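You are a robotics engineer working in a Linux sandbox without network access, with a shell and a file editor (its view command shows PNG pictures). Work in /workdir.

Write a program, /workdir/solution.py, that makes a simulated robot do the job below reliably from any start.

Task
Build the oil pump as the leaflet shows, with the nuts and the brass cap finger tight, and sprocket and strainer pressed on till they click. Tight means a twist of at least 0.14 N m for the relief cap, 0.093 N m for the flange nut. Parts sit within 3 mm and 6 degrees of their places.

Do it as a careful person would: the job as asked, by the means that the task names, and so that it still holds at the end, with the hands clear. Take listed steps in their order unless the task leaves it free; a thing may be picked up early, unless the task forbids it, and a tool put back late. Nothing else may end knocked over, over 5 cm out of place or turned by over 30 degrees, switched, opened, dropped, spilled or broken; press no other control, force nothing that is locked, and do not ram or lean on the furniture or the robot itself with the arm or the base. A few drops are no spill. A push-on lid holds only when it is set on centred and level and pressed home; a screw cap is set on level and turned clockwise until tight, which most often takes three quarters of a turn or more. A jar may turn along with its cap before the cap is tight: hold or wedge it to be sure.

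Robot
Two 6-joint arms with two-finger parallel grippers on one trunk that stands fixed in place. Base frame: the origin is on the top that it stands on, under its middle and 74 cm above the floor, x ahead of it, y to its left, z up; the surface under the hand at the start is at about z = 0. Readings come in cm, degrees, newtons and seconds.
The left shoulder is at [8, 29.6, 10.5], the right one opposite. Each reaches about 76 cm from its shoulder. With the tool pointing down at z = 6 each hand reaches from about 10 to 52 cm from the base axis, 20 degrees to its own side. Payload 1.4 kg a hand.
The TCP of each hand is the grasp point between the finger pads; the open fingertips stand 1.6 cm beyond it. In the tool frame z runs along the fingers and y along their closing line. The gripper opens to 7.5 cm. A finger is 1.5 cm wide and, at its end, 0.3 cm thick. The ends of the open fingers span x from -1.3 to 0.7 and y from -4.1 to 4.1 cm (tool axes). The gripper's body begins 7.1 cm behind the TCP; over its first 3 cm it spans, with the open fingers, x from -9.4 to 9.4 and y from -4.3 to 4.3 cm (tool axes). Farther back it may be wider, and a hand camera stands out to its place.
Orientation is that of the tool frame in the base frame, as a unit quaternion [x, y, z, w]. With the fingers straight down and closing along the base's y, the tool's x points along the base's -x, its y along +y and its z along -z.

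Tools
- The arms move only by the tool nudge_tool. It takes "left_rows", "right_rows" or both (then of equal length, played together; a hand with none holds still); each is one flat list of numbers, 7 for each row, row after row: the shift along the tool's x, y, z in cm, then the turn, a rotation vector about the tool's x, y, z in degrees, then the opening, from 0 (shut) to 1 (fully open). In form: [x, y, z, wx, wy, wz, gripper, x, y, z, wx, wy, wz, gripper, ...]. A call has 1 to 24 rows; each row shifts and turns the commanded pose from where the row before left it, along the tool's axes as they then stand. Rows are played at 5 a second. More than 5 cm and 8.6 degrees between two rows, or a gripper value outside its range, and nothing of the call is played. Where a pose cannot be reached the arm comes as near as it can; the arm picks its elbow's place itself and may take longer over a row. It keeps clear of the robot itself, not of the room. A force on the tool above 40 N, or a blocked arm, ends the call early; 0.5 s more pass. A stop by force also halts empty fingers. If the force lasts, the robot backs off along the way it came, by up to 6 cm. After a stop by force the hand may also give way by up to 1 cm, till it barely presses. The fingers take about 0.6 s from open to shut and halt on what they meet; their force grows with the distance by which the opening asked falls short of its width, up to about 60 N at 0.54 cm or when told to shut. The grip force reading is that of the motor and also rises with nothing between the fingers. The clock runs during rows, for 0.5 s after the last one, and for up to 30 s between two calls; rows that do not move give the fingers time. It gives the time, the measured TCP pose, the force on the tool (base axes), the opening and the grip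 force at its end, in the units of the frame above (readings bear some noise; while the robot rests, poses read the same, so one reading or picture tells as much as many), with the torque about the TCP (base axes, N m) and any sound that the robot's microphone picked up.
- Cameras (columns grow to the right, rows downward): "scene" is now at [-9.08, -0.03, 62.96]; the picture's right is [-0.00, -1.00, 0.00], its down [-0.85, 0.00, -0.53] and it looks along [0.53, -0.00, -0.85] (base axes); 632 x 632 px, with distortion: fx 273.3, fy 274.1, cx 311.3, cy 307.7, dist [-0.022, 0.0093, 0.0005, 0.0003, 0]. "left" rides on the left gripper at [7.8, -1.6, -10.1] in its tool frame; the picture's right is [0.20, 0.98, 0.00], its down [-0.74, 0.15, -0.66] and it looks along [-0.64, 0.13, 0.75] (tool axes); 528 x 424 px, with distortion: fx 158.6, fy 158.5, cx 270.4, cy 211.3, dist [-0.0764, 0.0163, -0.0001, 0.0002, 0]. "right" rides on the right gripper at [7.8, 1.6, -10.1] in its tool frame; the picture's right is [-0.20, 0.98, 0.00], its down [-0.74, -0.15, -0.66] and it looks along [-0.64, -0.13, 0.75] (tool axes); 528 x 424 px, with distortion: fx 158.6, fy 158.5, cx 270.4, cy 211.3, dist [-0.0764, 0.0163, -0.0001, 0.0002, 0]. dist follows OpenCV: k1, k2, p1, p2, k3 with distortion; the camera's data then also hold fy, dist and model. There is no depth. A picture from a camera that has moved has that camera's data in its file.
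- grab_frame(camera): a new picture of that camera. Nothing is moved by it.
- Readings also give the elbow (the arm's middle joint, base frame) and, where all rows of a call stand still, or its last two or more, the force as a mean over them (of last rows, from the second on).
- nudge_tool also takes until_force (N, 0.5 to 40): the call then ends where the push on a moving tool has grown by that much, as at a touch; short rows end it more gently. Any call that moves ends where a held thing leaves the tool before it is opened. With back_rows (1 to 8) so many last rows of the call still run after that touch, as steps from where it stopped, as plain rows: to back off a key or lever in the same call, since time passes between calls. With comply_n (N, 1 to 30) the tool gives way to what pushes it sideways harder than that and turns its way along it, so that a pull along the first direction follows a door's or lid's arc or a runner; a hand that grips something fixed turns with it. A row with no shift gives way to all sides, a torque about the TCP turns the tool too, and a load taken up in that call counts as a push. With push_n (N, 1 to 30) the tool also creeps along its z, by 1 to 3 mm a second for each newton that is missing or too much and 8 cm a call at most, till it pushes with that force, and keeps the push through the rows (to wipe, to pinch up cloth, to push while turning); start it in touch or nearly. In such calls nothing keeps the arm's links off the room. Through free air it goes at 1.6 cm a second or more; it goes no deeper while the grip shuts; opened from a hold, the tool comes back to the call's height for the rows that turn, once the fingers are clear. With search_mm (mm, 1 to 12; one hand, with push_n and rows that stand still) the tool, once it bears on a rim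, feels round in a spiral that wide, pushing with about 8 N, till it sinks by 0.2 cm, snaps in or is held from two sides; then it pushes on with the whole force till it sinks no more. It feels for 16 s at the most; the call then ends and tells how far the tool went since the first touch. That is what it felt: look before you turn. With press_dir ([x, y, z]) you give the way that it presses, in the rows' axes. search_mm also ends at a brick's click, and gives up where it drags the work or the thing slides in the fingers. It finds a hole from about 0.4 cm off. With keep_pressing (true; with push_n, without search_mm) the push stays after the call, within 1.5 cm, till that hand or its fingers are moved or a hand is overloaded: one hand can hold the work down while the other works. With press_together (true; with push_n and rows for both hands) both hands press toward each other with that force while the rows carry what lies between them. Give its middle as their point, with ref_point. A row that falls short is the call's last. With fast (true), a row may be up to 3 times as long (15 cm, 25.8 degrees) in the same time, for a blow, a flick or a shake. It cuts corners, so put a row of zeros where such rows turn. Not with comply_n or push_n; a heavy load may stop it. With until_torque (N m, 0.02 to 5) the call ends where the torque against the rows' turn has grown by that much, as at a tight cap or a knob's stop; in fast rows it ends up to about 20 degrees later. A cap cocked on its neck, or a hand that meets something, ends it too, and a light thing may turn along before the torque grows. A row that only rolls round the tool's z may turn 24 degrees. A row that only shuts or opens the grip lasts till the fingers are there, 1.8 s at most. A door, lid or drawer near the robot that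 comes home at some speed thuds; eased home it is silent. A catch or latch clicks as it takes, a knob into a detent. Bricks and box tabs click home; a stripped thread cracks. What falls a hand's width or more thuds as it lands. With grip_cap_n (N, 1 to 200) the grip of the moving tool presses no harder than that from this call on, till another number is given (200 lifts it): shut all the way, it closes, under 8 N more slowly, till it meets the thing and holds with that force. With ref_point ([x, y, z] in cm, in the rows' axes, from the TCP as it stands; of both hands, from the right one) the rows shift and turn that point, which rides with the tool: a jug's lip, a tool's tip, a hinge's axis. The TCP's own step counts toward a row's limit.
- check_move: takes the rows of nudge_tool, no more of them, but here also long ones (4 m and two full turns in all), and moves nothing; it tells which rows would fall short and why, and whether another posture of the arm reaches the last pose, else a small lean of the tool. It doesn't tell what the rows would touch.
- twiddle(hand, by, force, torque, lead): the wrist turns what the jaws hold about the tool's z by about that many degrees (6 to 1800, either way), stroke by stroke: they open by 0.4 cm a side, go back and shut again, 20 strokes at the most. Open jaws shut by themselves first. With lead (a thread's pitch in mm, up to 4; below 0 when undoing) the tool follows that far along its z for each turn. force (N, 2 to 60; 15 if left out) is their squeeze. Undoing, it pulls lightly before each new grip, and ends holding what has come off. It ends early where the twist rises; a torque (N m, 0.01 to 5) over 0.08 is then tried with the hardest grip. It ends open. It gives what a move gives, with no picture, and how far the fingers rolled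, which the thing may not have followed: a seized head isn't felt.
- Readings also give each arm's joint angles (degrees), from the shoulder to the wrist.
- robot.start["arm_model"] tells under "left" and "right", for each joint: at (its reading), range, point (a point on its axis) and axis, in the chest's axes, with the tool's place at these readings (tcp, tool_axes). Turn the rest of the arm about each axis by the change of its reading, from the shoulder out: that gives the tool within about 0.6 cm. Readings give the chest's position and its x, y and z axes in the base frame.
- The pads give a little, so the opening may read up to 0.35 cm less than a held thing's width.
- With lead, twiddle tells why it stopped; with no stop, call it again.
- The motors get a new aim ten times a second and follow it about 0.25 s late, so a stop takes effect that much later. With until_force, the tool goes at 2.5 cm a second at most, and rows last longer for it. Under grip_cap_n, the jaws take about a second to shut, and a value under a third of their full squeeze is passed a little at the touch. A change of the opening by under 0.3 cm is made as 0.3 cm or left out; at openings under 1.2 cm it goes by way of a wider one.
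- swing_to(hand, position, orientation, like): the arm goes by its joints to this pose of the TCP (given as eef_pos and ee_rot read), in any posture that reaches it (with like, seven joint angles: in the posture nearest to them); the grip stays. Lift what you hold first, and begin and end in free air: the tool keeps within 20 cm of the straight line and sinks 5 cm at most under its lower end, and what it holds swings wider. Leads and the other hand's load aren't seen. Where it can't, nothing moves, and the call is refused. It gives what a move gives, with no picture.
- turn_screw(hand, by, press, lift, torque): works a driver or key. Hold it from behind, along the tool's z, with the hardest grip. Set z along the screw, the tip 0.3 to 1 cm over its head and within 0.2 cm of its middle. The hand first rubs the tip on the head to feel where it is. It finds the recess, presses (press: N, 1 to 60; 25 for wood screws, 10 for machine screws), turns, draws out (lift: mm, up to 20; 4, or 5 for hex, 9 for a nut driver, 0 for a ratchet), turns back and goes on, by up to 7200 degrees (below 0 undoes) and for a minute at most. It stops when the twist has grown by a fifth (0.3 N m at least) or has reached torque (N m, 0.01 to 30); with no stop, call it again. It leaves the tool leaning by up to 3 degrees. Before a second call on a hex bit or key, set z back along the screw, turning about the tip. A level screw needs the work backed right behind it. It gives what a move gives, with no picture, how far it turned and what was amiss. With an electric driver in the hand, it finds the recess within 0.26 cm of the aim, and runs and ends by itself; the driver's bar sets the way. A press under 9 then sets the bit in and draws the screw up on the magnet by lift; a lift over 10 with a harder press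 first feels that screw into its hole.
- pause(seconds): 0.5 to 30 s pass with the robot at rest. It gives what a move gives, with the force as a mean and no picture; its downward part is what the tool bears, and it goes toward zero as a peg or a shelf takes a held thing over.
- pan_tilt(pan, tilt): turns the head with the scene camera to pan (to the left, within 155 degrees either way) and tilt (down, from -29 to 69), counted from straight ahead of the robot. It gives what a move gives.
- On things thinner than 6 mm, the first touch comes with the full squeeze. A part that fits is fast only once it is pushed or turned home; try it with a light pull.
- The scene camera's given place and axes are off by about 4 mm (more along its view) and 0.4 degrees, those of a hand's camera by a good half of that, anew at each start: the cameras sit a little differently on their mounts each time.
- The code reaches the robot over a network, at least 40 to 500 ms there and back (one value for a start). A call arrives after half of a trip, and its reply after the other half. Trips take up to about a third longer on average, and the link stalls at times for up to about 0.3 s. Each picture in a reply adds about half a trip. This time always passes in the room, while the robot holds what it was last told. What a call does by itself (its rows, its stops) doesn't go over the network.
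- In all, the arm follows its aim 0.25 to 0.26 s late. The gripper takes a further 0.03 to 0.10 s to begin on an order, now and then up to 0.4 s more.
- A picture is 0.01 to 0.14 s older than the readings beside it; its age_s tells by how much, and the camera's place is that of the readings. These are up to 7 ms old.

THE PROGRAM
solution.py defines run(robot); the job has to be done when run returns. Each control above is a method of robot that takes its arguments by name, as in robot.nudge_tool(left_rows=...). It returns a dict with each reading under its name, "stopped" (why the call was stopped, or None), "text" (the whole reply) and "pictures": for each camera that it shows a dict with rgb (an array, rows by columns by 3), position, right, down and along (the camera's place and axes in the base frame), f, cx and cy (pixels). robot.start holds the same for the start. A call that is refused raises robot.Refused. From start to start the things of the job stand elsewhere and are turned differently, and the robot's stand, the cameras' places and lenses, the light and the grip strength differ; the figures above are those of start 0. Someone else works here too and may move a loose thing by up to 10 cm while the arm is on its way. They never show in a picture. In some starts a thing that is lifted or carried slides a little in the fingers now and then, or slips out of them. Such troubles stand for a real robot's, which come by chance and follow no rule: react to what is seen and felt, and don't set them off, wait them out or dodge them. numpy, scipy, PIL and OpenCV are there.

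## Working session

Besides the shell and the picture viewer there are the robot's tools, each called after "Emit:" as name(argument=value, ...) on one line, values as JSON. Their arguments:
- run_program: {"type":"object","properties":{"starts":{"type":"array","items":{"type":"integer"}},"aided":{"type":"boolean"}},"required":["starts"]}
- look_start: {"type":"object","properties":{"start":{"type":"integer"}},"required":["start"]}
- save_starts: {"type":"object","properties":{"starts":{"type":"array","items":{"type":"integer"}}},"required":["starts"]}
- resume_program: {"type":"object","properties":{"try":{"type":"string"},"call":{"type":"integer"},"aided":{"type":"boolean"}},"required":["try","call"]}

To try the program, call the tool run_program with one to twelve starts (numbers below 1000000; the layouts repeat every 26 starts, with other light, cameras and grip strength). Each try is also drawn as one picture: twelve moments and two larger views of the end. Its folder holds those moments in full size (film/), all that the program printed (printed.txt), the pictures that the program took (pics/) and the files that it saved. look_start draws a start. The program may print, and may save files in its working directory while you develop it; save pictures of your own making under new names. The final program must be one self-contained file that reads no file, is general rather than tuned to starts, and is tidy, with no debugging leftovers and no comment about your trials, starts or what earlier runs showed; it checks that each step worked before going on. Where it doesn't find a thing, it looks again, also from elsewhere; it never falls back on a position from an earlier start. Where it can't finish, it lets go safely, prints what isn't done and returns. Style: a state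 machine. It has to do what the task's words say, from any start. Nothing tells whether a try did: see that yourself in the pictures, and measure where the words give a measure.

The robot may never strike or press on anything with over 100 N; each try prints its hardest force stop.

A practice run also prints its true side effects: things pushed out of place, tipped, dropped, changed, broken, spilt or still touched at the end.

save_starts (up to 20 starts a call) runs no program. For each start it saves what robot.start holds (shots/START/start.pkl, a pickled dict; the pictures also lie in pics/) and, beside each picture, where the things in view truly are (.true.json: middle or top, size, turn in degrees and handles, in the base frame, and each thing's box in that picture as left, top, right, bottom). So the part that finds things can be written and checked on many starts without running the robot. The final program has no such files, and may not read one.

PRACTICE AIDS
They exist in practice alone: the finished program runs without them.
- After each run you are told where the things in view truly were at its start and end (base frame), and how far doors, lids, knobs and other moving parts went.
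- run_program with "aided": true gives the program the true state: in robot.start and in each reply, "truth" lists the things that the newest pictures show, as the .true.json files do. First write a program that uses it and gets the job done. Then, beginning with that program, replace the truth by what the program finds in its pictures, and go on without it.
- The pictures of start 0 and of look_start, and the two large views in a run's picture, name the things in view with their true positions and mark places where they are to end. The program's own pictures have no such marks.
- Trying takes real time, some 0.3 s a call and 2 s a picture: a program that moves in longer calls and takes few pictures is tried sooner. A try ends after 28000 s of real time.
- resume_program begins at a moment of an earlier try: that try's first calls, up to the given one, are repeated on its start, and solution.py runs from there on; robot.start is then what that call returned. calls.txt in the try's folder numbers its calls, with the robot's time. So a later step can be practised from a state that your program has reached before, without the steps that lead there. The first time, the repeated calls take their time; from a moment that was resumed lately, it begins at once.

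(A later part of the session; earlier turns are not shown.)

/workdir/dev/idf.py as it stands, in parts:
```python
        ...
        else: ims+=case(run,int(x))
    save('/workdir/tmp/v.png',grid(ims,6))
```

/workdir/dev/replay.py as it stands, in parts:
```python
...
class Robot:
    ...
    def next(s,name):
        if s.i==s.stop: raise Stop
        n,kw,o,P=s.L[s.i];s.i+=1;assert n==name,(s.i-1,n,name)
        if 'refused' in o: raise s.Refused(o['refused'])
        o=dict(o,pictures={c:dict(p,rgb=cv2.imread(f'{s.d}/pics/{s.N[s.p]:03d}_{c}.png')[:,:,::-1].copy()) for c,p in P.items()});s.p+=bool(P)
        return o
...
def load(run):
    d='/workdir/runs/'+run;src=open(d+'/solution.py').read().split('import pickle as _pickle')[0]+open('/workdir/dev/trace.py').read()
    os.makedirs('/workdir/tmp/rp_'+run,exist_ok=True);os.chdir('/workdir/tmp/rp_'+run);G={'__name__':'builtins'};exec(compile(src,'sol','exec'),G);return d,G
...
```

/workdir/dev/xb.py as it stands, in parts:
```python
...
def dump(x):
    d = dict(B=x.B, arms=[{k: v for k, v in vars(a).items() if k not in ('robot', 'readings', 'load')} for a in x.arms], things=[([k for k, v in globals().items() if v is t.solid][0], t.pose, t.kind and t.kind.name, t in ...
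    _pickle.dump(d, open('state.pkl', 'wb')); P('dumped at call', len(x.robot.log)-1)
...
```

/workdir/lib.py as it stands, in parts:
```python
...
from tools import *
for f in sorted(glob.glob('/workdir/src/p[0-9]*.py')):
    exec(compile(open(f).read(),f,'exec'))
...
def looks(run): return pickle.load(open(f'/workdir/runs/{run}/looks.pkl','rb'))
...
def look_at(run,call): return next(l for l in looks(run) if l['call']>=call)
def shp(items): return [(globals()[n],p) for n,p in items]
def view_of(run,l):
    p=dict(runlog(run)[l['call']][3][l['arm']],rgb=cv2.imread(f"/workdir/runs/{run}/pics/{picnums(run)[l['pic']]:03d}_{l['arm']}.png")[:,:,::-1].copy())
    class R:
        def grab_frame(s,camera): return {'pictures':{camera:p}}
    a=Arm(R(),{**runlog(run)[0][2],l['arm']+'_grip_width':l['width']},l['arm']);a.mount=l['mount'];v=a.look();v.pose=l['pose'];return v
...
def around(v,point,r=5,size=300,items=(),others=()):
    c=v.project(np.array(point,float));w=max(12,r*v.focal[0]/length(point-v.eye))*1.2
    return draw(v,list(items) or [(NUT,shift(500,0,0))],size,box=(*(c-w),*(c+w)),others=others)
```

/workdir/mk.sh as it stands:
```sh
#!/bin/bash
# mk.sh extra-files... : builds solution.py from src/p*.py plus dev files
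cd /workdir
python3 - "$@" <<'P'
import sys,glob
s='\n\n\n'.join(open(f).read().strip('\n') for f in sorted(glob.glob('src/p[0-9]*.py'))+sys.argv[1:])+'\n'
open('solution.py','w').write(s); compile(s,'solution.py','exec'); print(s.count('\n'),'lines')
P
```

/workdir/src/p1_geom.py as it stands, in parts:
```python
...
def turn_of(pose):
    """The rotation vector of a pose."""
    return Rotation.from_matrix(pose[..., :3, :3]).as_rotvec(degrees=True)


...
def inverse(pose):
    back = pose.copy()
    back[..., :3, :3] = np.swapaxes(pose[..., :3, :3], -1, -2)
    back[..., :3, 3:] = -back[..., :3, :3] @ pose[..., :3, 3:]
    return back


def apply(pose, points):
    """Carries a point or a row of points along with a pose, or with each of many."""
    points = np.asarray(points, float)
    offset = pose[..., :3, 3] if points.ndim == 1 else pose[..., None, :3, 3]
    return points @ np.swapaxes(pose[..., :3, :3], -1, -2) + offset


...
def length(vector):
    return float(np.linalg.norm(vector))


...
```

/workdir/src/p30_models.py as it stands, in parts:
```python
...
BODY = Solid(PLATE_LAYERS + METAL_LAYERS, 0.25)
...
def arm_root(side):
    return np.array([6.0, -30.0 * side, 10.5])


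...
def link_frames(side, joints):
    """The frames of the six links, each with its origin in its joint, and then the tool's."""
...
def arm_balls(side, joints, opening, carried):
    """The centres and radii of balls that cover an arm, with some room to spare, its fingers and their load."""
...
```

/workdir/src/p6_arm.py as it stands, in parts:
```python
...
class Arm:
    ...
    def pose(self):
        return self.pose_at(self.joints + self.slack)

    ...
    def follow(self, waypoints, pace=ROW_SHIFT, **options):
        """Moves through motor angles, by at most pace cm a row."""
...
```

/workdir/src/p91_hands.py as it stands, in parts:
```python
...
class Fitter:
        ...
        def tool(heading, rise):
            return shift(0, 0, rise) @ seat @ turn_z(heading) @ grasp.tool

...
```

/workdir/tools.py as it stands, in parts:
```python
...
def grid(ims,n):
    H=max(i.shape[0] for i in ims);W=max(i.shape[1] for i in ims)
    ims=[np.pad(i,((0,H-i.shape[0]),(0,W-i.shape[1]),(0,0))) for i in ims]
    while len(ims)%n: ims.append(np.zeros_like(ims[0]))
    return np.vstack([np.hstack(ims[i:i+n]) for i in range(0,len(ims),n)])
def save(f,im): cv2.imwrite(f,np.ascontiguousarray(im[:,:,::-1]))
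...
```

```bash
cd /workdir; cat > dev/ih.py <<'E'
import sys; sys.path.insert(0,'/workdir')
from lib import *
ims=[];r=4
for x in sys.argv[1:]:
    if '_' in x: run=x;continue
    if x[0]=='r': r=float(x[1:]);continue
    l=look_at(run,int(x));v=view_of(run,l);tool=v.pose@inverse(l['mount']);L=looks(run);n=next((m for m in L if m['call']>l['call']),l)
    ld=(n['load'] if n['load'] and l['load'] else l['load'])
    items=[(globals()[ld[0]],tool@ld[1])] if ld else [s for s in shp(n['loose']+n['fixed']) if length(s[1][:3,3]-tool[:3,3])<12 and s[0] is not BODY]
    ims.append(around(v,apply(tool,(0,0,2 if ld else 3.5)),r,310,items,shp(l['fixed']) if ld else ()));cv2.putText(ims[-1],str(l['call']),(3,14),0,.5,(255,255,0))
save('/workdir/tmp/v.png',grid(ims,5))
E
python3 dev/ih.py 020_start76 r3 431 439 446 457 020_start70 1450 r4 335 346 357 363 400; ./tr 020_start70 571 742 "bearings|inhand|bear |inspect.*(nut|cap|cover|spring|sprocket|strainer|piston)" | cut -c1-130;  ./tr 020_start70 1446 1459
```

```text
571 inspect [36,60] left [(short ,[35.32,60.5,1.86],90,.56)]
571 grasp left lean 60 w 1.4 3.2 merit -4.78 q [-67,32,98,57,58,113] [-15,-20,155,-15,88,-2] to [39.03,38.89,1.2]
571 == TAKE short 
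582 took [.5,.54,.54,.53,.53] 1.32 slip [.11,0,-.1]
582 == SET_IN short 
608 lowered [-.14,.01,.07] -> [1.47,.44,-.16,1.34,-4.7,.44] [-2.8,-1,5,-.1]
609 height 3.28 3.22 (T,[40,38.8,5.8],1,2)
615 height 3.3 3.2 (T,[40,38.7,5.8],-2,2)
639 STOP stopped in row 1 (left hand): the force on the tool passed its limit at 47 N (the readings are from after the 
639 !!  the left arm: stopped in row 1 (left hand): the force on the tool passed its limit at 47 N (the readings are from after th
641 == SET_DOWN short 
659 lowered [-.06,.02,.2] -> [.26,.1,-0,.66,-3.75,.51] [-.8,-2.7,3.8,.06]
666 inspect [35,61] left [(short ,[35.64,60.75,1.88],89,.56)]
666 grasp left lean 60 w 1.4 3.2 merit -4.28 q [-66,33,96,58,59,113] [-15,-20,155,-15,88,-2] to [39.03,38.89,1.2]
666 == TAKE short 
677 took [.5,.51,.52,.47,.54] 1.3 slip [-.23,0,.12]
677 == SET_IN short 
705 lowered [-.15,-.13,.08] -> [1.72,.44,-.24,1.21,-5.49,.07] [-5,-.4,6.9,-.1]
706 height 3.45 3.36 (T,[40.1,38.9,5.8],0,3)
712 height 3.51 3.41 (T,[40.1,38.9,5.8],-1,1)
735 lowered [-.18,-.16,.09] -> [.84,.3,-2.17,1.02,-4.65,.19] [-16.7,-4.7,13,-.02]
736 height 1.31 1.22 (T,[39.1,38.5,3.7],9,2)
736 == LET_GO short 
739 == CHECK short 
740 seated [.8,.81] None (T,[39,38.4,3.6],9,0)
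1446 inspect [41,19] left [(nut,[40.92,19.03,.51],0,.69)]
1446 grasp left lean 37.5 w 1.29 3.09 merit 2.55 q [22,4,130,9,103,15] [-13,-17,135,24,92,1] to [35.52,38.11,5.6]
1446 == TAKE nut
1454 STOP stopped in row 1 (left hand): the force on the tool passed its limit at 40 N (the readings are from after the 
1454 !!  the left arm: stopped in row 1 (left hand): the force on the tool passed its limit at 40 N (the readings are from after the stop); the commanded pose [take:1756,
1459 !!  there is no nut to be gripped where it was seen []
```

View /workdir/tmp/v.png

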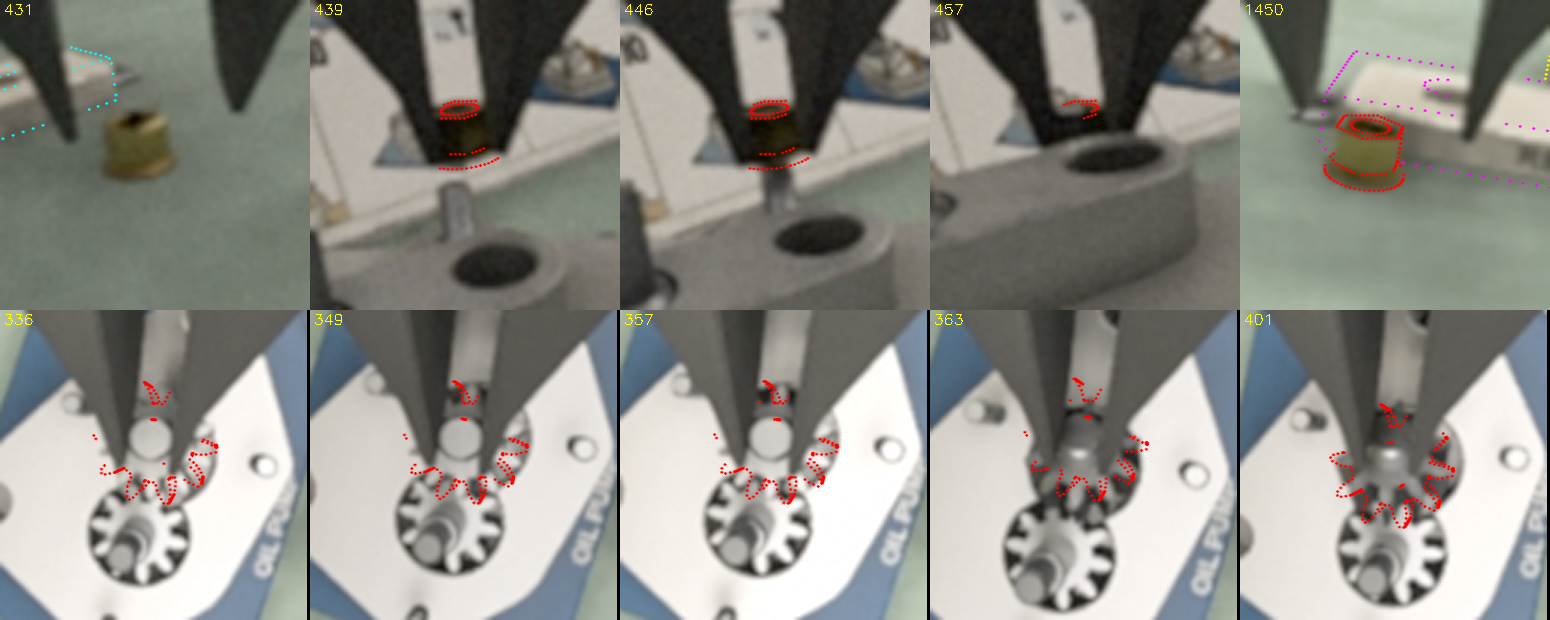

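```bash
cd /workdir; cat > dev/x_self.py <<'E'
import pickle,time
def run(robot):
    rd=dict(robot.start);a=Arm(robot,rd,'left');rng=np.random.default_rng(int(abs(rd['left_eef_pos'][1])*1000));out=[]
    a.follow([np.r_[-20.,0,100,45,90,0]]);T0=link_frames(a.side,a.aim)[6];t0=time.time()
    while len(out)<2500 and time.time()-t0<150:
        q=np.r_[-20,rng.uniform((-60,105,-50,30,-118),(35,175,88,150,118))];c,r=arm_balls(a.side,q,3,np.zeros((0,4)))
        d=(np.linalg.norm(c-arm_root(a.side)-(0,0,3),axis=1)-r)[13:].min()
        if (c[:,2]-r).min()<0 or not 4<d<15: continue
        S=inverse(T0)@link_frames(a.side,q)[6]
        try: o=robot.check_move(left_rows=[*S[:3,3],*turn_of(S),.4])
        except robot.Refused as e: print(e);continue
        out.append((q,o['text']))
    pickle.dump(out,open('self.pkl','wb'))
E
./mk.sh dev/x_self.py
```

```text
2134 lines
```

Emit:
run_program(starts=[0], aided=true)

```text
start 0: the program ran to its end; ended at 168 s after 1451 calls; force stops 0; side effects: none; picture: runs/021_start0/film.png
truly, at the start (base frame, cm): long shaft gear middle [14.6, 24.0, 3.7], turned -78.0 degrees; short shaft gear middle [13.3, 7.3, 2.4], turned -135.0 degrees; pump cover middle [37.5, 17.2, 1.1], turned 117.0 degrees; relief piston middle [69.6, -10.8, 2.1], turned -21.0 degrees; relief spring middle [55.5, 1.4, 1.3], turned 81.0 degrees; flange nut middle [58.2, -31.9, 0.6], turned -19.0 degrees; flange nut middle [51.7, 4.5, 0.6], turned -164.0 degrees; flange nut middle [30.1, -27.9, 0.6], turned 170.0 degrees; relief cap middle [39.0, -36.0, 1.5], turned 34.0 degrees; drive sprocket middle [23.9, -20.0, 0.7], turned -66.0 degrees; oil strainer middle [30.6, -14.5, 1.6], turned -6.0 degrees; leaflet middle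 [61.4, 18.6, 13.3], turned -45.0 degrees
truly, at the end (base frame, cm): long shaft gear middle [14.6, 24.0, 3.7], turned -78.0 degrees; short shaft gear middle [13.3, 7.3, 2.4], turned -135.0 degrees; pump cover middle [37.5, 17.2, 1.1], turned 117.0 degrees; relief piston middle [69.6, -10.8, 2.1], turned -21.0 degrees; relief spring middle [55.5, 1.4, 1.3], turned 81.0 degrees; flange nut middle [58.2, -31.9, 0.6], turned -19.0 degrees; flange nut middle [51.7, 4.5, 0.6], turned -164.0 degrees; flange nut middle [30.1, -27.9, 0.6], turned 170.0 degrees; relief cap middle [39.0, -36.0, 1.5], turned 34.0 degrees; drive sprocket middle [23.9, -20.0, 0.7], turned -66.0 degrees; oil strainer middle [30.6, -14.5, 1.6], turned -6.0 degrees; white grease can middle [18.4, 63.6, 9.7], turned -44.0 degrees; leaflet middle [61.7, 19.5, 13.3], turned -47.0 degrees
```

```bash
cd /workdir; python3 - <<'E'
import pickle,re,collections
D=pickle.load(open('runs/021_start0/self.pkl','rb'));print(len(D))
for k,v in collections.Counter(re.sub(r'[-\d.]+','#',t) for q,t in D).most_common(8): print(v,k[:330])
E
```

```text
1450
1260 every row is in reach
120 left hand would fall short: row # (row #: the arm would meet the robot's body; short by # cm and # degrees; no clear posture reaches the last pose from here; it does with the tool turned by [#, #, #] degrees about the base axes)
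54 left hand would fall short: row # (row #: the arm would meet the robot's body; short by # cm and # degrees; no clear posture reaches the last pose from here)
11 left hand would fall short: row # (row #: joint # at its end (# is at the shoulder); short by # cm and # degrees; another posture of the arm reaches the last pose)
3 left hand would fall short: row # (row #: joint # at its end (# is at the shoulder); short by # cm and # degrees; no clear posture reaches the last pose from here)
1 left hand would fall short: row # (row #: joint # at its end (# is at the shoulder); short by # cm and # degrees; no clear posture reaches the last pose from here; it does with the tool turned by [#, #, #] degrees about the base axes)
1 left hand would fall short: row # (row #: the arm would meet the robot's body; short by # cm and # degrees; another posture of the arm reaches the last pose)
```

```bash
cd /workdir && wc -l src/*.py && cat mk.sh && cat src/p1_geom.py src/p2_solid.py
```

```text
    66 src/explore_base.py
   123 src/p1_geom.py
   167 src/p2_solid.py
   201 src/p30_models.py
   115 src/p35_kinds.py
   261 src/p4_view.py
   162 src/p5_find.py
   232 src/p6_arm.py
    99 src/p7_bench.py
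   198 src/p8_plan.py
   124 src/p90_lookout.py
   237 src/p91_hands.py
   178 src/p92_job.py
    79 src/x_survey.py
  2242 total
#!/bin/bash
# mk.sh extra-files... : builds solution.py from src/p*.py plus dev files
cd /workdir
python3 - "$@" <<'P'
import sys,glob
s='\n\n\n'.join(open(f).read().strip('\n') for f in sorted(glob.glob('src/p[0-9]*.py'))+sys.argv[1:])+'\n'
open('solution.py','w').write(s); compile(s,'solution.py','exec'); print(s.count('\n'),'lines')
P
import itertools
import math
from collections import Counter
from dataclasses import dataclass, field
from enum import Enum, auto
from functools import cached_property, lru_cache

import cv2
import numpy as np
from scipy import ndimage
from scipy.spatial import ConvexHull, cKDTree
from scipy.spatial.transform import Rotation


# ---------------------------------------------------------------------------
# Poses: 4 x 4 matrices, in centimetres and degrees
# ---------------------------------------------------------------------------

UP = np.array([0.0, 0.0, 1.0])


def shift(x, y=None, z=None):
    offset = np.asarray(x, float) if y is None else np.stack(np.broadcast_arrays(x, y, z), -1)
    pose = np.tile(np.eye(4), offset.shape[:-1] + (1, 1))
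    pose[..., :3, 3] = offset
    return pose


def turn(vector):
    """The pose that turns by a rotation vector."""
    pose = np.eye(4)
    pose[:3, :3] = cv2.Rodrigues(np.radians(np.asarray(vector, float)))[0]
    return pose


def turn_round(axis, angle):
    a, b = (axis + 1) % 3, (axis + 2) % 3
    pose = np.tile(np.eye(4), np.shape(angle) + (1, 1))
    pose[..., a, a] = pose[..., b, b] = np.cos(np.radians(angle))
    pose[..., b, a] = np.sin(np.radians(angle))
    pose[..., a, b] = -pose[..., b, a]
    return pose


def turn_x(angle):
    return turn_round(0, angle)


def turn_y(angle):
    return turn_round(1, angle)


def turn_z(angle):
    return turn_round(2, angle)


def turn_of(pose):
    """The rotation vector of a pose."""
    return Rotation.from_matrix(pose[..., :3, :3]).as_rotvec(degrees=True)


def turn_about(point, vector):
    return shift(point) @ turn(vector) @ shift(-np.asarray(point))


def inverse(pose):
    back = pose.copy()
    back[..., :3, :3] = np.swapaxes(pose[..., :3, :3], -1, -2)
    back[..., :3, 3:] = -back[..., :3, :3] @ pose[..., :3, 3:]
    return back


def apply(pose, points):
    """Carries a point or a row of points along with a pose, or with each of many."""
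    points = np.asarray(points, float)
    offset = pose[..., :3, 3] if points.ndim == 1 else pose[..., None, :3, 3]
    return points @ np.swapaxes(pose[..., :3, :3], -1, -2) + offset


def difference(a, b):
    """The shift and the turn, in the outer frame's axes, that take pose a to pose b."""
    return np.r_[b[:3, 3] - a[:3, 3], turn_of(b @ inverse(a))]


def straying(a, b):
    """The shift and the turn, in the axes of pose a, that take it to pose b."""
    return difference(np.eye(4), inverse(a) @ b)


def moved(pose, step):
    return shift(step[:3]) @ turn_about(pose[:3, 3], step[3:]) @ pose


def length(vector):
    return float(np.linalg.norm(vector))


def unit(vectors):
    vectors = np.asarray(vectors, float)
    return vectors / (np.linalg.norm(vectors, axis=-1, keepdims=True) + 1e-12)


def wrap(angle, period=360.0):
    return (angle + period / 2) % period - period / 2


def bearing(vector):
    return math.degrees(math.atan2(vector[1], vector[0]))


def turn_between(a, b):
    """The shortest rotation vector that takes direction a to direction b."""
    axis = np.cross(a, b)
    return unit(axis) * math.degrees(math.atan2(length(axis), np.dot(a, b)))


def tilt_of(pose):
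    return np.degrees(np.arccos(np.clip(pose[..., 2, 2], -1, 1)))


def combinations(*axes):
    """Each combination of the axes' values, as one flat array for each axis."""
    return [column.ravel() for column in np.meshgrid(*axes, indexing="ij")]
# ---------------------------------------------------------------------------
# Shapes: stacks of prisms and cones that know their own edges
# ---------------------------------------------------------------------------

def circle(radius, x=0.0, y=0.0, corners=36):
    angles = np.arange(corners) * 2 * np.pi / corners
    return np.c_[x + radius * np.cos(angles), y + radius * np.sin(angles)]


def rectangle(width, depth, x=0.0, y=0.0):
    return np.array([(-1, -1), (1, -1), (1, 1), (-1, 1)]) * (width / 2, depth / 2) + (x, y)


def hull(*outlines):
    points = np.vstack(outlines)
    return points[ConvexHull(points).vertices]


def toothed(teeth, flank):
    """The outline of a wheel; flank lists (radius, half width) from a tooth's root to its tip."""
    tooth = [(r, -w, 0) for r, w in flank] + [(r, w, 0) for r, w in flank[::-1]]
    return np.vstack([apply(turn_z(360 * k / teeth), tooth)[:, :2] for k in range(teeth)])


HIDDEN, FAINT, CLEAR = range(3)


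@dataclass
class Layer:
    """An outline drawn from height low to high; a convex one may end there in another outline, head.

    shows tells how well the lower rim, the upper rim and the corners between them can be seen:
    a faint edge counts only where it borders on the background.
    """
    outline: np.ndarray
    low: float
    high: float
    head: np.ndarray = None
    hole: bool = False
    shows: tuple = (CLEAR, CLEAR, CLEAR)

    def rings(self):
        head = self.outline if self.head is None else self.head
        return [np.c_[ring, np.full(len(ring), z)] for ring, z in ((self.outline, self.low), (head, self.high))]

    def shell(self):
        """Points on the walls, no more than a few cm apart."""
        rings = np.linspace(*self.rings(), 2 + int((self.high - self.low) / 3))
        turned_on = np.roll(rings, -1, 1)
        return np.linspace(rings, turned_on, 1 + int(np.abs(turned_on - rings).max() / 3), False).reshape(-1, 3)

    def walls(self):
        foot, head = self.rings()
        return unit(np.cross(np.roll(foot, -1, 0) - foot, head - foot))


def bore(outline, low, high):
    return Layer(outline, low, high, hole=True, shows=(CLEAR if low == 0 else HIDDEN, CLEAR, HIDDEN))


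def turned(profile, x=0.0, y=0.0):
    """The layers of a round piece, from its profile as (height, radius) pairs."""
    return [Layer(circle(r0, x, y), z0, z1, None if r0 == r1 else circle(r1, x, y), shows=(FAINT, FAINT, FAINT))
            for (z0, r0), (z1, r1) in zip(profile, profile[1:]) if z1 > z0]


class Solid:
    """Layers, each added to or bored out of those before; band is (low, high, radius) of a dark ring on it."""
    CELL = 0.04
    CREASE = math.cos(math.radians(40))

    def __init__(self, layers, spacing=0.15, band=None):
        self.spacing = spacing
        self.pieces = [layer.shell() for layer in layers if not layer.hole]
        corners = np.vstack(self.pieces)
        self.corners = corners[ConvexHull(corners).vertices]
        self.least, self.most = corners.min(0), corners.max(0)
        self.middle, self.radius = (self.least + self.most) / 2, length(self.most - self.least) / 2
        self.layers = [(layer, self._inside_test(layer)) for layer in layers]
        samples = [edge for layer in layers for edge in self._edges(layer, spacing)]
        points, along, first, second, shows = (np.concatenate(column) for column in zip(*samples))
        around = [self.contains(points + 0.08 * (a * unit(first + second) + b * unit(first - second)))
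                  for a, b in ((1, 0), (-1, 0), (0, 1), (0, -1))]
        sharp = np.sum(first * second, 1) < self.CREASE
        real = (~around[0] & around[1]) & (shows != HIDDEN) & ~(sharp & (around[2] != around[3]))
        samples = [[column[real] for column in (points, along, first, second, sharp & (shows == CLEAR), ~real)]]
        for height, sign in zip(band or (), (1, -1)):
            out, always = np.c_[circle(1), np.zeros(36)], np.ones(36, bool)
            samples.append((out * band[2] + height * UP, sign * np.cross(UP, out), out, out, always, always))
        self.points, self.along, *self.faces, self.clear, self.dark_on_left = map(np.concatenate, zip(*samples))

    def _inside_test(self, layer):
        if layer.head is not None:
            walls = layer.walls()
            offsets = np.sum(walls * layer.rings()[0], 1)
            return lambda points: np.all(points @ walls.T < offsets, 1)
        size = np.ceil((self.most - self.least)[:2] / self.CELL).astype(int) + 2
        corners = np.round((layer.outline - self.least[:2]) / self.CELL * 16).astype(np.int32)
        mask = cv2.fillPoly(np.zeros(size[::-1], np.uint8), [corners], 1, shift=4).T > 0
        return lambda points: mask[tuple(np.round((points[:, :2] - self.least[:2]) / self.CELL).astype(int).T)]

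    @staticmethod
    def _edges(layer, spacing):
        """Yields points on edges, with the edge's direction, its two faces' normals and how it shows."""
        foot, head = layer.rings()
        walls = layer.walls() * (-1 if layer.hole else 1)
        for shows, ring, normal in zip(layer.shows, (foot, head), (-UP, UP)):
            sides = np.roll(ring, -1, 0) - ring
            ends = np.r_[0, np.cumsum(np.linalg.norm(sides, axis=1))]
            number = max(16, int(ends[-1] / spacing))
            marks = (np.arange(number) + 0.5) * ends[-1] / number
            side = np.searchsorted(ends, marks) - 1
            along = unit(sides[side])
            for sign in (1, -1):
                yield (ring[side] + along * (marks - ends[side])[:, None], along, walls[side],
                       np.tile(sign * normal, (number, 1)), np.full(number, shows))
        number = int(np.linalg.norm(head - foot, axis=1).max() / spacing)
        for k in range(number):
            yield (foot + (head - foot) * (k + 0.5) / number, unit(head - foot), walls, np.roll(walls, 1, 0),
                   np.full(len(foot), layer.shows[2]))

    def contains(self, points):
        result = np.zeros(points.shape[:-1], bool)
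        near = np.all((points > self.least) & (points < self.most), axis=-1)
        points = points[near]
        inside = np.zeros(len(points), bool)
        for layer, test in self.layers:
            level = np.flatnonzero((points[:, 2] >= layer.low) & (points[:, 2] < layer.high))
            inside[level[test(points[level])]] = not layer.hole
        result[near] = inside
        return result

    def hides(self, points, eye):
        """Which of the points the solid hides from the eye (all in the solid's frame)."""
        rays = eye - points
        reach = np.linalg.norm(rays, axis=1)
        rays = rays / reach[:, None] + 1e-9
        a, b = (self.least - points) / rays, (self.most - points) / rays
        enter = np.maximum(np.minimum(a, b).max(1), 0.1)
        leave = np.minimum(np.maximum(a, b).min(1), reach)
        crossing = np.flatnonzero(leave > enter)
        steps = enter[crossing, None] + (leave - enter)[crossing, None] * np.linspace(0.02, 1, 36) ** 1.5
        hidden = np.zeros(len(points), bool)
        hidden[crossing] = self.contains(points[crossing, None] + steps[..., None] * rays[crossing, None]).any(1)
        return hidden

    def edges_seen_from(self, eye):
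        first, second = (np.sum(face * (eye - self.points), 1) > 0 for face in self.faces)
        index = np.flatnonzero((first != second) | (self.clear & first))
        lifted = self.points[index] + 0.07 * unit(self.faces[0][index] + self.faces[1][index])
        return index[~self.hides(lifted, eye)]

    @cached_property
    def _distance_field(self):
        cell = max(0.08, (self.most - self.least).max() / 100)
        origin = self.least - 1.5 + cell / 2
        axes = [np.arange(low, high + 1.5, cell) for low, high in zip(origin, self.most)]
        outside = ~self.contains(np.stack(np.meshgrid(*axes, indexing="ij"), -1))
        return origin, cell, (ndimage.distance_transform_edt(outside) - 0.5) * cell

    def distance(self, points):
        """How far points in the solid's frame are from it, at the least."""
        origin, cell, distances = self._distance_field
        cells = (points - origin) / cell
        nearest = np.clip(cells, 0, np.array(distances.shape) - 1)
        within = distances[tuple(np.moveaxis(np.round(nearest).astype(int), -1, 0))]
        return np.sign(within) * np.hypot(within, np.linalg.norm(cells - nearest, axis=-1) * cell)
```

```bash
cd /workdir && cat src/p30_models.py src/p35_kinds.py
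```

```text
# ---------------------------------------------------------------------------
# The pump. Its frame lies on the bench under the middle between the gears, with
# x toward the relief valve; each part's frame lies at its foot, on its axis.
# ---------------------------------------------------------------------------

SHAFTS = ((-1.6, 0.0), (1.6, 0.0))
STUDS = ((-5.2, 0.0), (2.4, 3.5), (2.4, -3.5))
VALVE = (7.2, 0.0)
PORT = (-2.4, 6.0)
PLATE_SIZE, PLATE_MIDDLE = (19.6, 15.0), (1.0, 1.32)
PLATE_TOP, POCKET_FLOOR, BODY_TOP, VALVE_TOP, STUD_TOP = 0.77, 2.58, 4.8, 5.57, 6.95
COVER_PLATE = 0.8


def body_outline(inset):
    return hull(*(circle(radius - inset, x, y) for radius, x, y in (
        (1.27, -5.24, 0), (1.49, 2.38, -3.28), (1.76, 7.14, 0.02), (1.7, -2.35, 5.92), (1.39, -2.5, -2.29))))


PLATE_LAYERS = [
    Layer(rectangle(*PLATE_SIZE, *PLATE_MIDDLE), 0, PLATE_TOP - 0.13, shows=(FAINT, FAINT, HIDDEN)),
    Layer(rectangle(*np.subtract(PLATE_SIZE, 0.15), *PLATE_MIDDLE), PLATE_TOP - 0.13, PLATE_TOP,
          shows=(HIDDEN, FAINT, HIDDEN))]
METAL_LAYERS = [
    *(Layer(circle(0.72, PLATE_MIDDLE[0] + x, PLATE_MIDDLE[1] + y), PLATE_TOP, PLATE_TOP + 0.12,
            shows=(CLEAR, FAINT, HIDDEN)) for x in (-8.6, 8.6) for y in (-6.3, 6.3)),
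    *(Layer(circle(0.55, PLATE_MIDDLE[0] + x, PLATE_MIDDLE[1] + y), PLATE_TOP + 0.12, PLATE_TOP + 0.55,
            shows=(HIDDEN, HIDDEN, HIDDEN)) for x in (-8.6, 8.6) for y in (-6.3, 6.3)),
    Layer(body_outline(0), PLATE_TOP, BODY_TOP - 0.07, shows=(HIDDEN, CLEAR, HIDDEN)),
    Layer(body_outline(0.07), BODY_TOP - 0.07, BODY_TOP, shows=(HIDDEN, FAINT, HIDDEN)),
    Layer(circle(1.0, *VALVE), BODY_TOP, VALVE_TOP, shows=(CLEAR, FAINT, FAINT)),
    *(Layer(circle(0.38, *stud), BODY_TOP, STUD_TOP, shows=(CLEAR, FAINT, FAINT)) for stud in STUDS),
    *(bore(circle(1.99, *shaft), POCKET_FLOOR, BODY_TOP) for shaft in SHAFTS),
    *(bore(circle(0.73, *shaft), PLATE_TOP, POCKET_FLOOR) for shaft in SHAFTS),
    bore(circle(0.71, *VALVE), 1.0, VALVE_TOP),
    bore(circle(0.815, *PORT), 1.0, BODY_TOP)]
BODY = Solid(PLATE_LAYERS + METAL_LAYERS, 0.25)
BODY_BUT_BLUE = Solid([Layer(rectangle(5.2, 0.8, 0, -5.6), PLATE_TOP - 0.1, PLATE_TOP), *METAL_LAYERS], 5)

GEAR_WHEEL = Layer(toothed(10, ((1.2, 0.21), (1.55, 0.2), (1.91, 0.07))), 1.4, 3.55, shows=(FAINT, CLEAR, FAINT))
GEAR_FOOT = turned(((0, 0.58), (0.12, 0.7), (1.4, 0.7)))
LONG_GEAR = Solid([*GEAR_FOOT, GEAR_WHEEL,
                   *turned(((3.55, 0.7), (5.7, 0.7), (5.8, 0.6), (5.8, 0.49), (7.28, 0.49), (7.4, 0.37)))])
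SHORT_GEAR = Solid([*GEAR_FOOT, GEAR_WHEEL, *turned(((3.55, 0.7), (4.68, 0.7), (4.8, 0.58)))])
COVER = Solid([
    Layer(hull(*(circle(1.07, *stud) for stud in STUDS), *(circle(2.55, *shaft) for shaft in SHAFTS)), 0, COVER_PLATE),
    Layer(hull(*(circle(1.16, *shaft) for shaft in SHAFTS)), COVER_PLATE, 2.2, shows=(FAINT, CLEAR, FAINT)),
    *(bore(circle(0.47, *stud), 0, COVER_PLATE) for stud in STUDS),
    *(bore(circle(0.74, *shaft), 0, 2.2) for shaft in SHAFTS)], 0.2)
NUT = Solid([*turned(((0, 0.85), (0.1, 0.85), (0.26, 0.72))),
             Layer(circle(0.745, corners=6), 0.26, 1.05, shows=(CLEAR, CLEAR, FAINT)), bore(circle(0.41), 0, 1.05)], 0.1)
PISTON = Solid(turned(((0, 0.58), (0.1, 0.68), (1.9, 0.68), (1.96, 0.62), (1.96, 0.3), (4.1, 0.3), (4.2, 0.2))), 0.1,
               band=(0.77, 0.96, 0.68))
SPRING = Solid([*turned(((0, 0.6), (2.6, 0.6))), bore(circle(0.44), 0.01, 2.6)], 0.1)
CAP = Solid([Layer(circle(1.52, corners=6), 0, 2.83, shows=(CLEAR, FAINT, CLEAR)),
             Layer(circle(1.52, corners=6), 2.83, 2.9, circle(1.43, corners=6), shows=(FAINT, FAINT, FAINT)),
             bore(circle(1.03), 0, 2.6)])
SPROCKET = Solid([Layer(toothed(18, ((2.33, 0.255), (2.7, 0.055))), 0, 0.38, shows=(FAINT, CLEAR, HIDDEN)),
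                  Layer(circle(1.08), 0.38, 1.4), bore(circle(0.55), 0, 1.4)])
STRAINER = Solid(turned(((0, 0.66), (0.15, 0.81), (1.5, 0.81), (1.5, 1.08), (1.75, 1.08), (1.75, 0.81), (5.47, 0.81),
                         (6.5, 2.4), (7.4, 2.4))))

LARGE_RACK = Solid([Layer(rectangle(17.0, 5.66), 0, 1.6, shows=(FAINT, CLEAR, FAINT)),
                    Layer(rectangle(20.6, 2.4), 0, 0.3, shows=(HIDDEN, HIDDEN, HIDDEN)),
                    *(bore(circle(0.75, x), 0.3, 1.6) for x in (-5.7, 0, 5.7))], 0.3)
SMALL_RACK = Solid([Layer(rectangle(11.0, 4.0), 0, 1.3, shows=(FAINT, CLEAR, FAINT)),
                    Layer(rectangle(14.6, 2.4), 0, 0.3, shows=(HIDDEN, HIDDEN, HIDDEN)),
                    *(bore(circle(0.7, x), 0.3, 1.3) for x in (-2.7, 2.7))], 0.3)
LEAFLET_SHEET = Layer(rectangle(42.2, 0.35), 0, 26.1, rectangle(42.2, 0.35, 0, 15), shows=(FAINT, FAINT, FAINT))
LEAFLET = Solid([LEAFLET_SHEET,
                 Layer(rectangle(41.6, 19, 0, 9.6), 0, 24, rectangle(30, 0.3, 0, 14.1), shows=(HIDDEN, HIDDEN, HIDDEN))], 0.6)
BACK_WALL = Solid([Layer(rectangle(140, 4, 0, 42), 0, 80),
                   *(Layer(rectangle(16, 12, x, 34), 0, 24) for x in (-62, 62))], 5)


# ---------------------------------------------------------------------------
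# The arms' build
# ---------------------------------------------------------------------------

SIDE = {"right": 1, "left": -1}
JOINT_AXES = (2, 1, 1, 1, 0, 2)
JOINT_LEAST = np.array([-148.0, -88, 2, -88, 2, -118])
JOINT_MOST = np.array([173.0, 118, 175, 88, 178, 118])
SHOULDER_OUT, UPPER_ARM, FOREARM, ELBOW_KINK, WRIST = 2.0, 26.4, 25.22, 13.76, 7.4
WRIST_TO_TOOL = np.array([4.4, 0.0, 16.63])
FULL_OPENING = 7.5
DRAWN_IN = np.array([0.0, -35, 100, 70, 90, 0])
PARKED = np.array([0.0, -35, 100, 50, 90, 0])
UPPER_ARM_BALLS, LINK_BALLS = 4, 13
POINTING_DOWN = turn_y(180)
# Cross-sections of a finger in the tool frame: z, back and front in x, inner and outer face in y.
FINGER = ((-4.81, -5.87, 0.65, 0.286, 2.244), (-1.25, -3.02, 0.65, 0.11, 0.761),
          (1.27, -0.60, 0.65, -0.013, 0.311), (1.374, -0.16, 0.50, -0.018, 0.15))
POLE = Solid([Layer(rectangle(6, 6), 3, 66, rectangle(18, 8, -6))], 5)
POLE_FOOT = Solid([Layer(rectangle(10, 10), 0, 3)], 5)
ARM_FOOT = Solid([Layer(rectangle(8, 21), 0, 1.5), Layer(circle(6, corners=12), 1.5, 12)], 5)


@lru_cache(maxsize=64)
def fingers(opening):
    layers = []
    for side in (-1, 1):
        rings = [rectangle(front - back, outer - inner, (front + back) / 2, side * (opening + inner + outer) / 2)
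                 for _, back, front, inner, outer in FINGER]
        layers += [Layer(rings[k], FINGER[k][0], FINGER[k + 1][0], rings[k + 1],
                         shows=(HIDDEN, FAINT if k == 2 else HIDDEN, FAINT)) for k in range(3)]
    return Solid(layers)


def arm_root(side):
    return np.array([6.0, -30.0 * side, 10.5])


def camera_mount(side):
    """Where a hand's camera is meant to sit in the tool frame."""
    right, along = unit((-0.203 * side, 0.979, 0)), unit((-0.643, -0.1333 * side, 0.7543))
    mount = shift(7.8, 1.6 * side, -10.1)
    mount[:3, :3] = Rotation.from_matrix(np.c_[right, np.cross(along, right), along]).as_matrix()
    return mount


def link_frames(side, joints):
    """The frames of the six links, each with its origin in its joint, and then the tool's."""
    q = np.moveaxis(np.asarray(joints, float), -1, 0)
    steps = (shift(arm_root(side)) @ turn_z(side * q[0]),
             shift(SHOULDER_OUT, 0, 0) @ turn_y(q[1]),
             shift(0, 0, UPPER_ARM) @ turn_y(q[2] - ELBOW_KINK),
             shift(0, 0, FOREARM) @ turn_y(q[3] + ELBOW_KINK),
             shift(0, 0, WRIST) @ turn_x(side * (q[4] - 90)),
             turn_z(side * q[5]),
             shift(WRIST_TO_TOOL))
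    return list(itertools.accumulate(steps, np.matmul))


def joint_motions(side, joints, point):
    """How a point of the tool shifts (cm) and the tool turns for a radian of each joint: one row a joint."""
    frames = link_frames(side, joints)
    axes = np.stack([frame[..., :3, axis] * (1 if axis == 1 else side) for frame, axis in zip(frames, JOINT_AXES)], -2)
    levers = np.stack([apply(frames[6], point) - frame[..., :3, 3] for frame in frames[:6]], -2)
    return np.concatenate([np.cross(axes, levers), axes], -1)


def joints_for(side, tool):
    """The joint angles for a tool pose, or for each of many; NaN where the arm is too short."""
    x, y, z = np.moveaxis(apply(tool, -WRIST_TO_TOOL) - arm_root(side), -1, 0)
    swing = np.arctan2(y, x)
    hand = turn_z(-np.degrees(swing)) @ tool
    pitch = np.arctan2(hand[..., 0, 2], hand[..., 2, 2]) % (2 * np.pi)
    out, up = np.hypot(x, y) - SHOULDER_OUT - WRIST * np.sin(pitch), z - WRIST * np.cos(pitch)
    cosine = (out ** 2 + up ** 2 - UPPER_ARM ** 2 - FOREARM ** 2) / (2 * UPPER_ARM * FOREARM)
    bend = np.arccos(np.where(np.abs(cosine) < 1, cosine, np.nan))
    shoulder = np.arctan2(out, up) - np.arctan2(FOREARM * np.sin(bend), UPPER_ARM + FOREARM * cosine)
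    elbow = bend + np.radians(ELBOW_KINK)
    yaw = np.pi / 2 - side * np.arcsin(np.clip(hand[..., 1, 2], -1, 1))
    roll = np.arctan2(hand[..., 1, 0], hand[..., 1, 1])
    return np.degrees(np.stack([side * swing, shoulder, elbow, pitch - shoulder - elbow, yaw, side * roll], -1))


def balls_along(start, end, radius, number):
    return np.c_[np.linspace(start, end, number), np.full(number, radius)]


@lru_cache(maxsize=64)
def finger_balls(opening):
    """Balls (x, y, z, radius) that cover the fingers, in the tool frame."""
    balls = []
    for z, number in ((1.38, 3), (0.85, 4), (0.1, 4), (-0.7, 5), (-1.6, 5), (-2.7, 4), (-3.9, 4)):
        back, front, inner, outer = (np.interp(z, *np.array(FINGER).T[[0, k]]) for k in (1, 2, 3, 4))
        radius = max((outer - inner) / 2, 0.17)
        for y in np.array([-1, 1]) * (opening / 2 + inner + radius):
            balls.append(balls_along((back + radius, y, z), (front - radius, y, z), radius, number))
    return np.vstack(balls)


@lru_cache(maxsize=64)
def hand_balls(side, opening):
    """Balls that cover the gripper's body and the camera, in the tool frame."""
    slides = [balls_along((-9.0, y, -5.7), (-0.4, y, -5.7), 1.3, 6) for y in (-opening / 2 - 1.2, opening / 2 + 1.2)]
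    housing = [balls_along((-8.4, y, -7.8), (-0.9, y, -7.8), 2.0, 4) for y in (-2.8, 0, 2.8)]
    camera = camera_mount(side)[:3, 3]
    return np.vstack([*slides, *housing, balls_along((-4.4, 0, -11), (-4.4, 0, -18), 3.8, 3), [(-8, 0, -10.5, 2.5)],
                      balls_along((0, 0, -14), camera, 1.2, 5), [(*(camera + (0.4, 0, -0.5)), 2.0)]])


def arm_balls(side, joints, opening, carried):
    """The centres and radii of balls that cover an arm, with some room to spare, its fingers and their load."""
    frames = link_frames(side, joints)
    links = ((frames[1], balls_along((0, 0, 8), (0, 0, UPPER_ARM), 5.0, UPPER_ARM_BALLS)),
             (frames[2] @ turn_y(ELBOW_KINK), balls_along((-6, 0, 0), (-6, 0, 24.5), 4.2, 6)),
             (frames[3], balls_along((0, 0, WRIST), (-7, 0, WRIST), 4.0, 3)),
             (frames[6], hand_balls(side, round(opening, 1)) + (0, 0, 0, 0.3)),
             (frames[6], finger_balls(round(opening, 1))),
             (frames[6], carried))
    return (np.concatenate([apply(frame, balls[:, :3]) for frame, balls in links], -2),
            np.concatenate([balls[:, 3] for _, balls in links]))


def ease(joints):
    """How many degrees the joints are from the nearest end of their range, or from a stretched elbow."""
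    spare = np.minimum(joints - JOINT_LEAST - (0, 0, 28, 0, 0, 0), JOINT_MOST - joints).min(-1)
    return np.nan_to_num(spare, nan=-99.0)
# ---------------------------------------------------------------------------
# The parts: where each may be gripped, and where it belongs
# ---------------------------------------------------------------------------

ALL_ROUND = tuple(range(0, 360, 15))
FLATS, CORNERS = ALL_ROUND[::4], ALL_ROUND[2::4]


@dataclass
class Hold:
    """A place to grip a part: its height and width there, how well it serves, and from which sides."""
    height: float
    width: float
    merit: float = 0.0
    sides: tuple = ALL_ROUND
    offset: float = 0.0


GREY, BRASS, RED = range(3)


@dataclass(eq=False)
class Kind:
    """A kind of part, with the tilts at which it can lie.

    It looks the same after each turn by period, or after any turn if that is 0.
    """
    name: str
    solid: Solid
    period: float
    tilts: tuple
    holds: tuple
    colour: int = GREY
    squeeze: float = 60.0

    @cached_property
    def resting_poses(self):
        """For each tilt, poses of all headings with the part's middle over the origin."""
        groups = []
        for tilt in self.tilts:
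            headings = np.arange(0, 360 if tilt % 180 else self.period or 1, 12)
            poses = turn_z(headings) @ turn_y(tilt) @ turn_z(self.period / 2) @ shift(-self.solid.middle)
            groups.append(shift(0, 0, -apply(poses[0], self.solid.corners)[:, 2].min()) @ poses)
        return groups


LONG = Kind("long shaft gear", LONG_GEAR, 36, (0, 90, 109), (Hold(5.3, 1.4), Hold(6.6, 1.0, -0.5), Hold(2.4, 3.7, -3)))
SHORT = Kind("short shaft gear", SHORT_GEAR, 36, (0, 49, 90, 133), (Hold(4.35, 1.4), Hold(2.9, 3.7, -3)))
LID = Kind("pump cover", COVER, 360, (0, 180), tuple(Hold(1.65, 2.35, -abs(x), (0, 180), x) for x in (0, 1.2, -1.2)))
FLANGE_NUT = Kind("flange nut", NUT, 60, (0, 100, 180), (Hold(0.98, 1.29, 0, FLATS), Hold(0.98, 1.49, -4, CORNERS)), BRASS, 40)
RELIEF_PISTON = Kind("relief piston", PISTON, 0, (0, 90), (Hold(3.7, 0.6), Hold(1.5, 1.36, -2)))
RELIEF_SPRING = Kind("relief spring", SPRING, 0, (0, 90), (Hold(2.1, 1.2), Hold(1.3, 1.2, -1)), RED, 20)
RELIEF_CAP = Kind("relief cap", CAP, 60, (0, 90, 180), (Hold(1.9, 2.63, 0, FLATS), Hold(1.9, 3.04, -4, CORNERS)), BRASS)
DRIVE = Kind("drive sprocket", SPROCKET, 20, (0, 180), (Hold(1.1, 2.16),))
FILTER = Kind("oil strainer", STRAINER, 0, (76, 88, 180), (Hold(6.95, 4.8), Hold(3.4, 1.6, -2)))
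KINDS = (LONG, SHORT, LID, FLANGE_NUT, RELIEF_PISTON, RELIEF_SPRING, RELIEF_CAP, DRIVE, FILTER)


@dataclass(eq=False)
class Step:
    """A step of the leaflet.

    With its foot above clear the part touches nothing, below mouth it is guided, and at rest it
    needs a click or turning to get home. force is the most that it is pushed with (N). A thread
    has a pitch (cm) and is turned till its twist has grown by torque (N m); a part that would
    not stay on by itself gets a first turn before it is let go.
    """
    kind: Kind
    place: tuple
    clear: float
    mouth: float
    rest: float
    home: float
    force: float = 8.0
    clicks: bool = False
    pitch: float = 0.0
    torque: float = 0.0
    first_turn: float = 0.0

    @property
    def stations(self):
        """The poses beside its seat, in the seat's frame, that the part has to be brought to."""
        return shift(0, 0, self.clear + 0.8 - self.home), turn_z(-self.first_turn)


STEPS = (Step(LONG, SHAFTS[0], 4.8, 3.4, 1.2, 1.2, 14),
         Step(SHORT, SHAFTS[1], 4.8, 3.4, 1.2, 1.2, 14),
         Step(LID, (0, 0), 8.6, 7.0, 4.8, 4.8, 14),
         *(Step(FLANGE_NUT, stud, 6.95, 6.95, 6.35, 5.6, pitch=0.125, torque=0.2) for stud in STUDS),
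         Step(RELIEF_PISTON, VALVE, 5.57, 5.57, 2.6, 2.6, 26),
         Step(RELIEF_SPRING, VALVE, 6.8, 6.8, 4.6, 4.6, 5),
         Step(RELIEF_CAP, VALVE, 7.3, 5.7, 5.5, 4.83, pitch=0.15, torque=0.3, first_turn=75),
         Step(DRIVE, SHAFTS[0], 8.6, 8.6, 7.2, 7.1, 34, clicks=True),
         Step(FILTER, PORT, 4.8, 4.8, 3.45, 3.3, 34, clicks=True))


@dataclass(eq=False)
class Thing:
    """Something on the bench; while it is carried, its pose is in the tool frame."""
    solid: Solid
    pose: np.ndarray
    kind: Kind = None
    support: float = 1.0

    @property
    def middle(self):
        return apply(self.pose, self.solid.middle)

    @property
    def shape(self):
        return self.solid, self.pose

    def balls(self):
        points = self.solid.points[np.linspace(0, len(self.solid.points) - 1, 40).astype(int)]
        return np.c_[apply(self.pose, points), np.zeros(len(points))]
```

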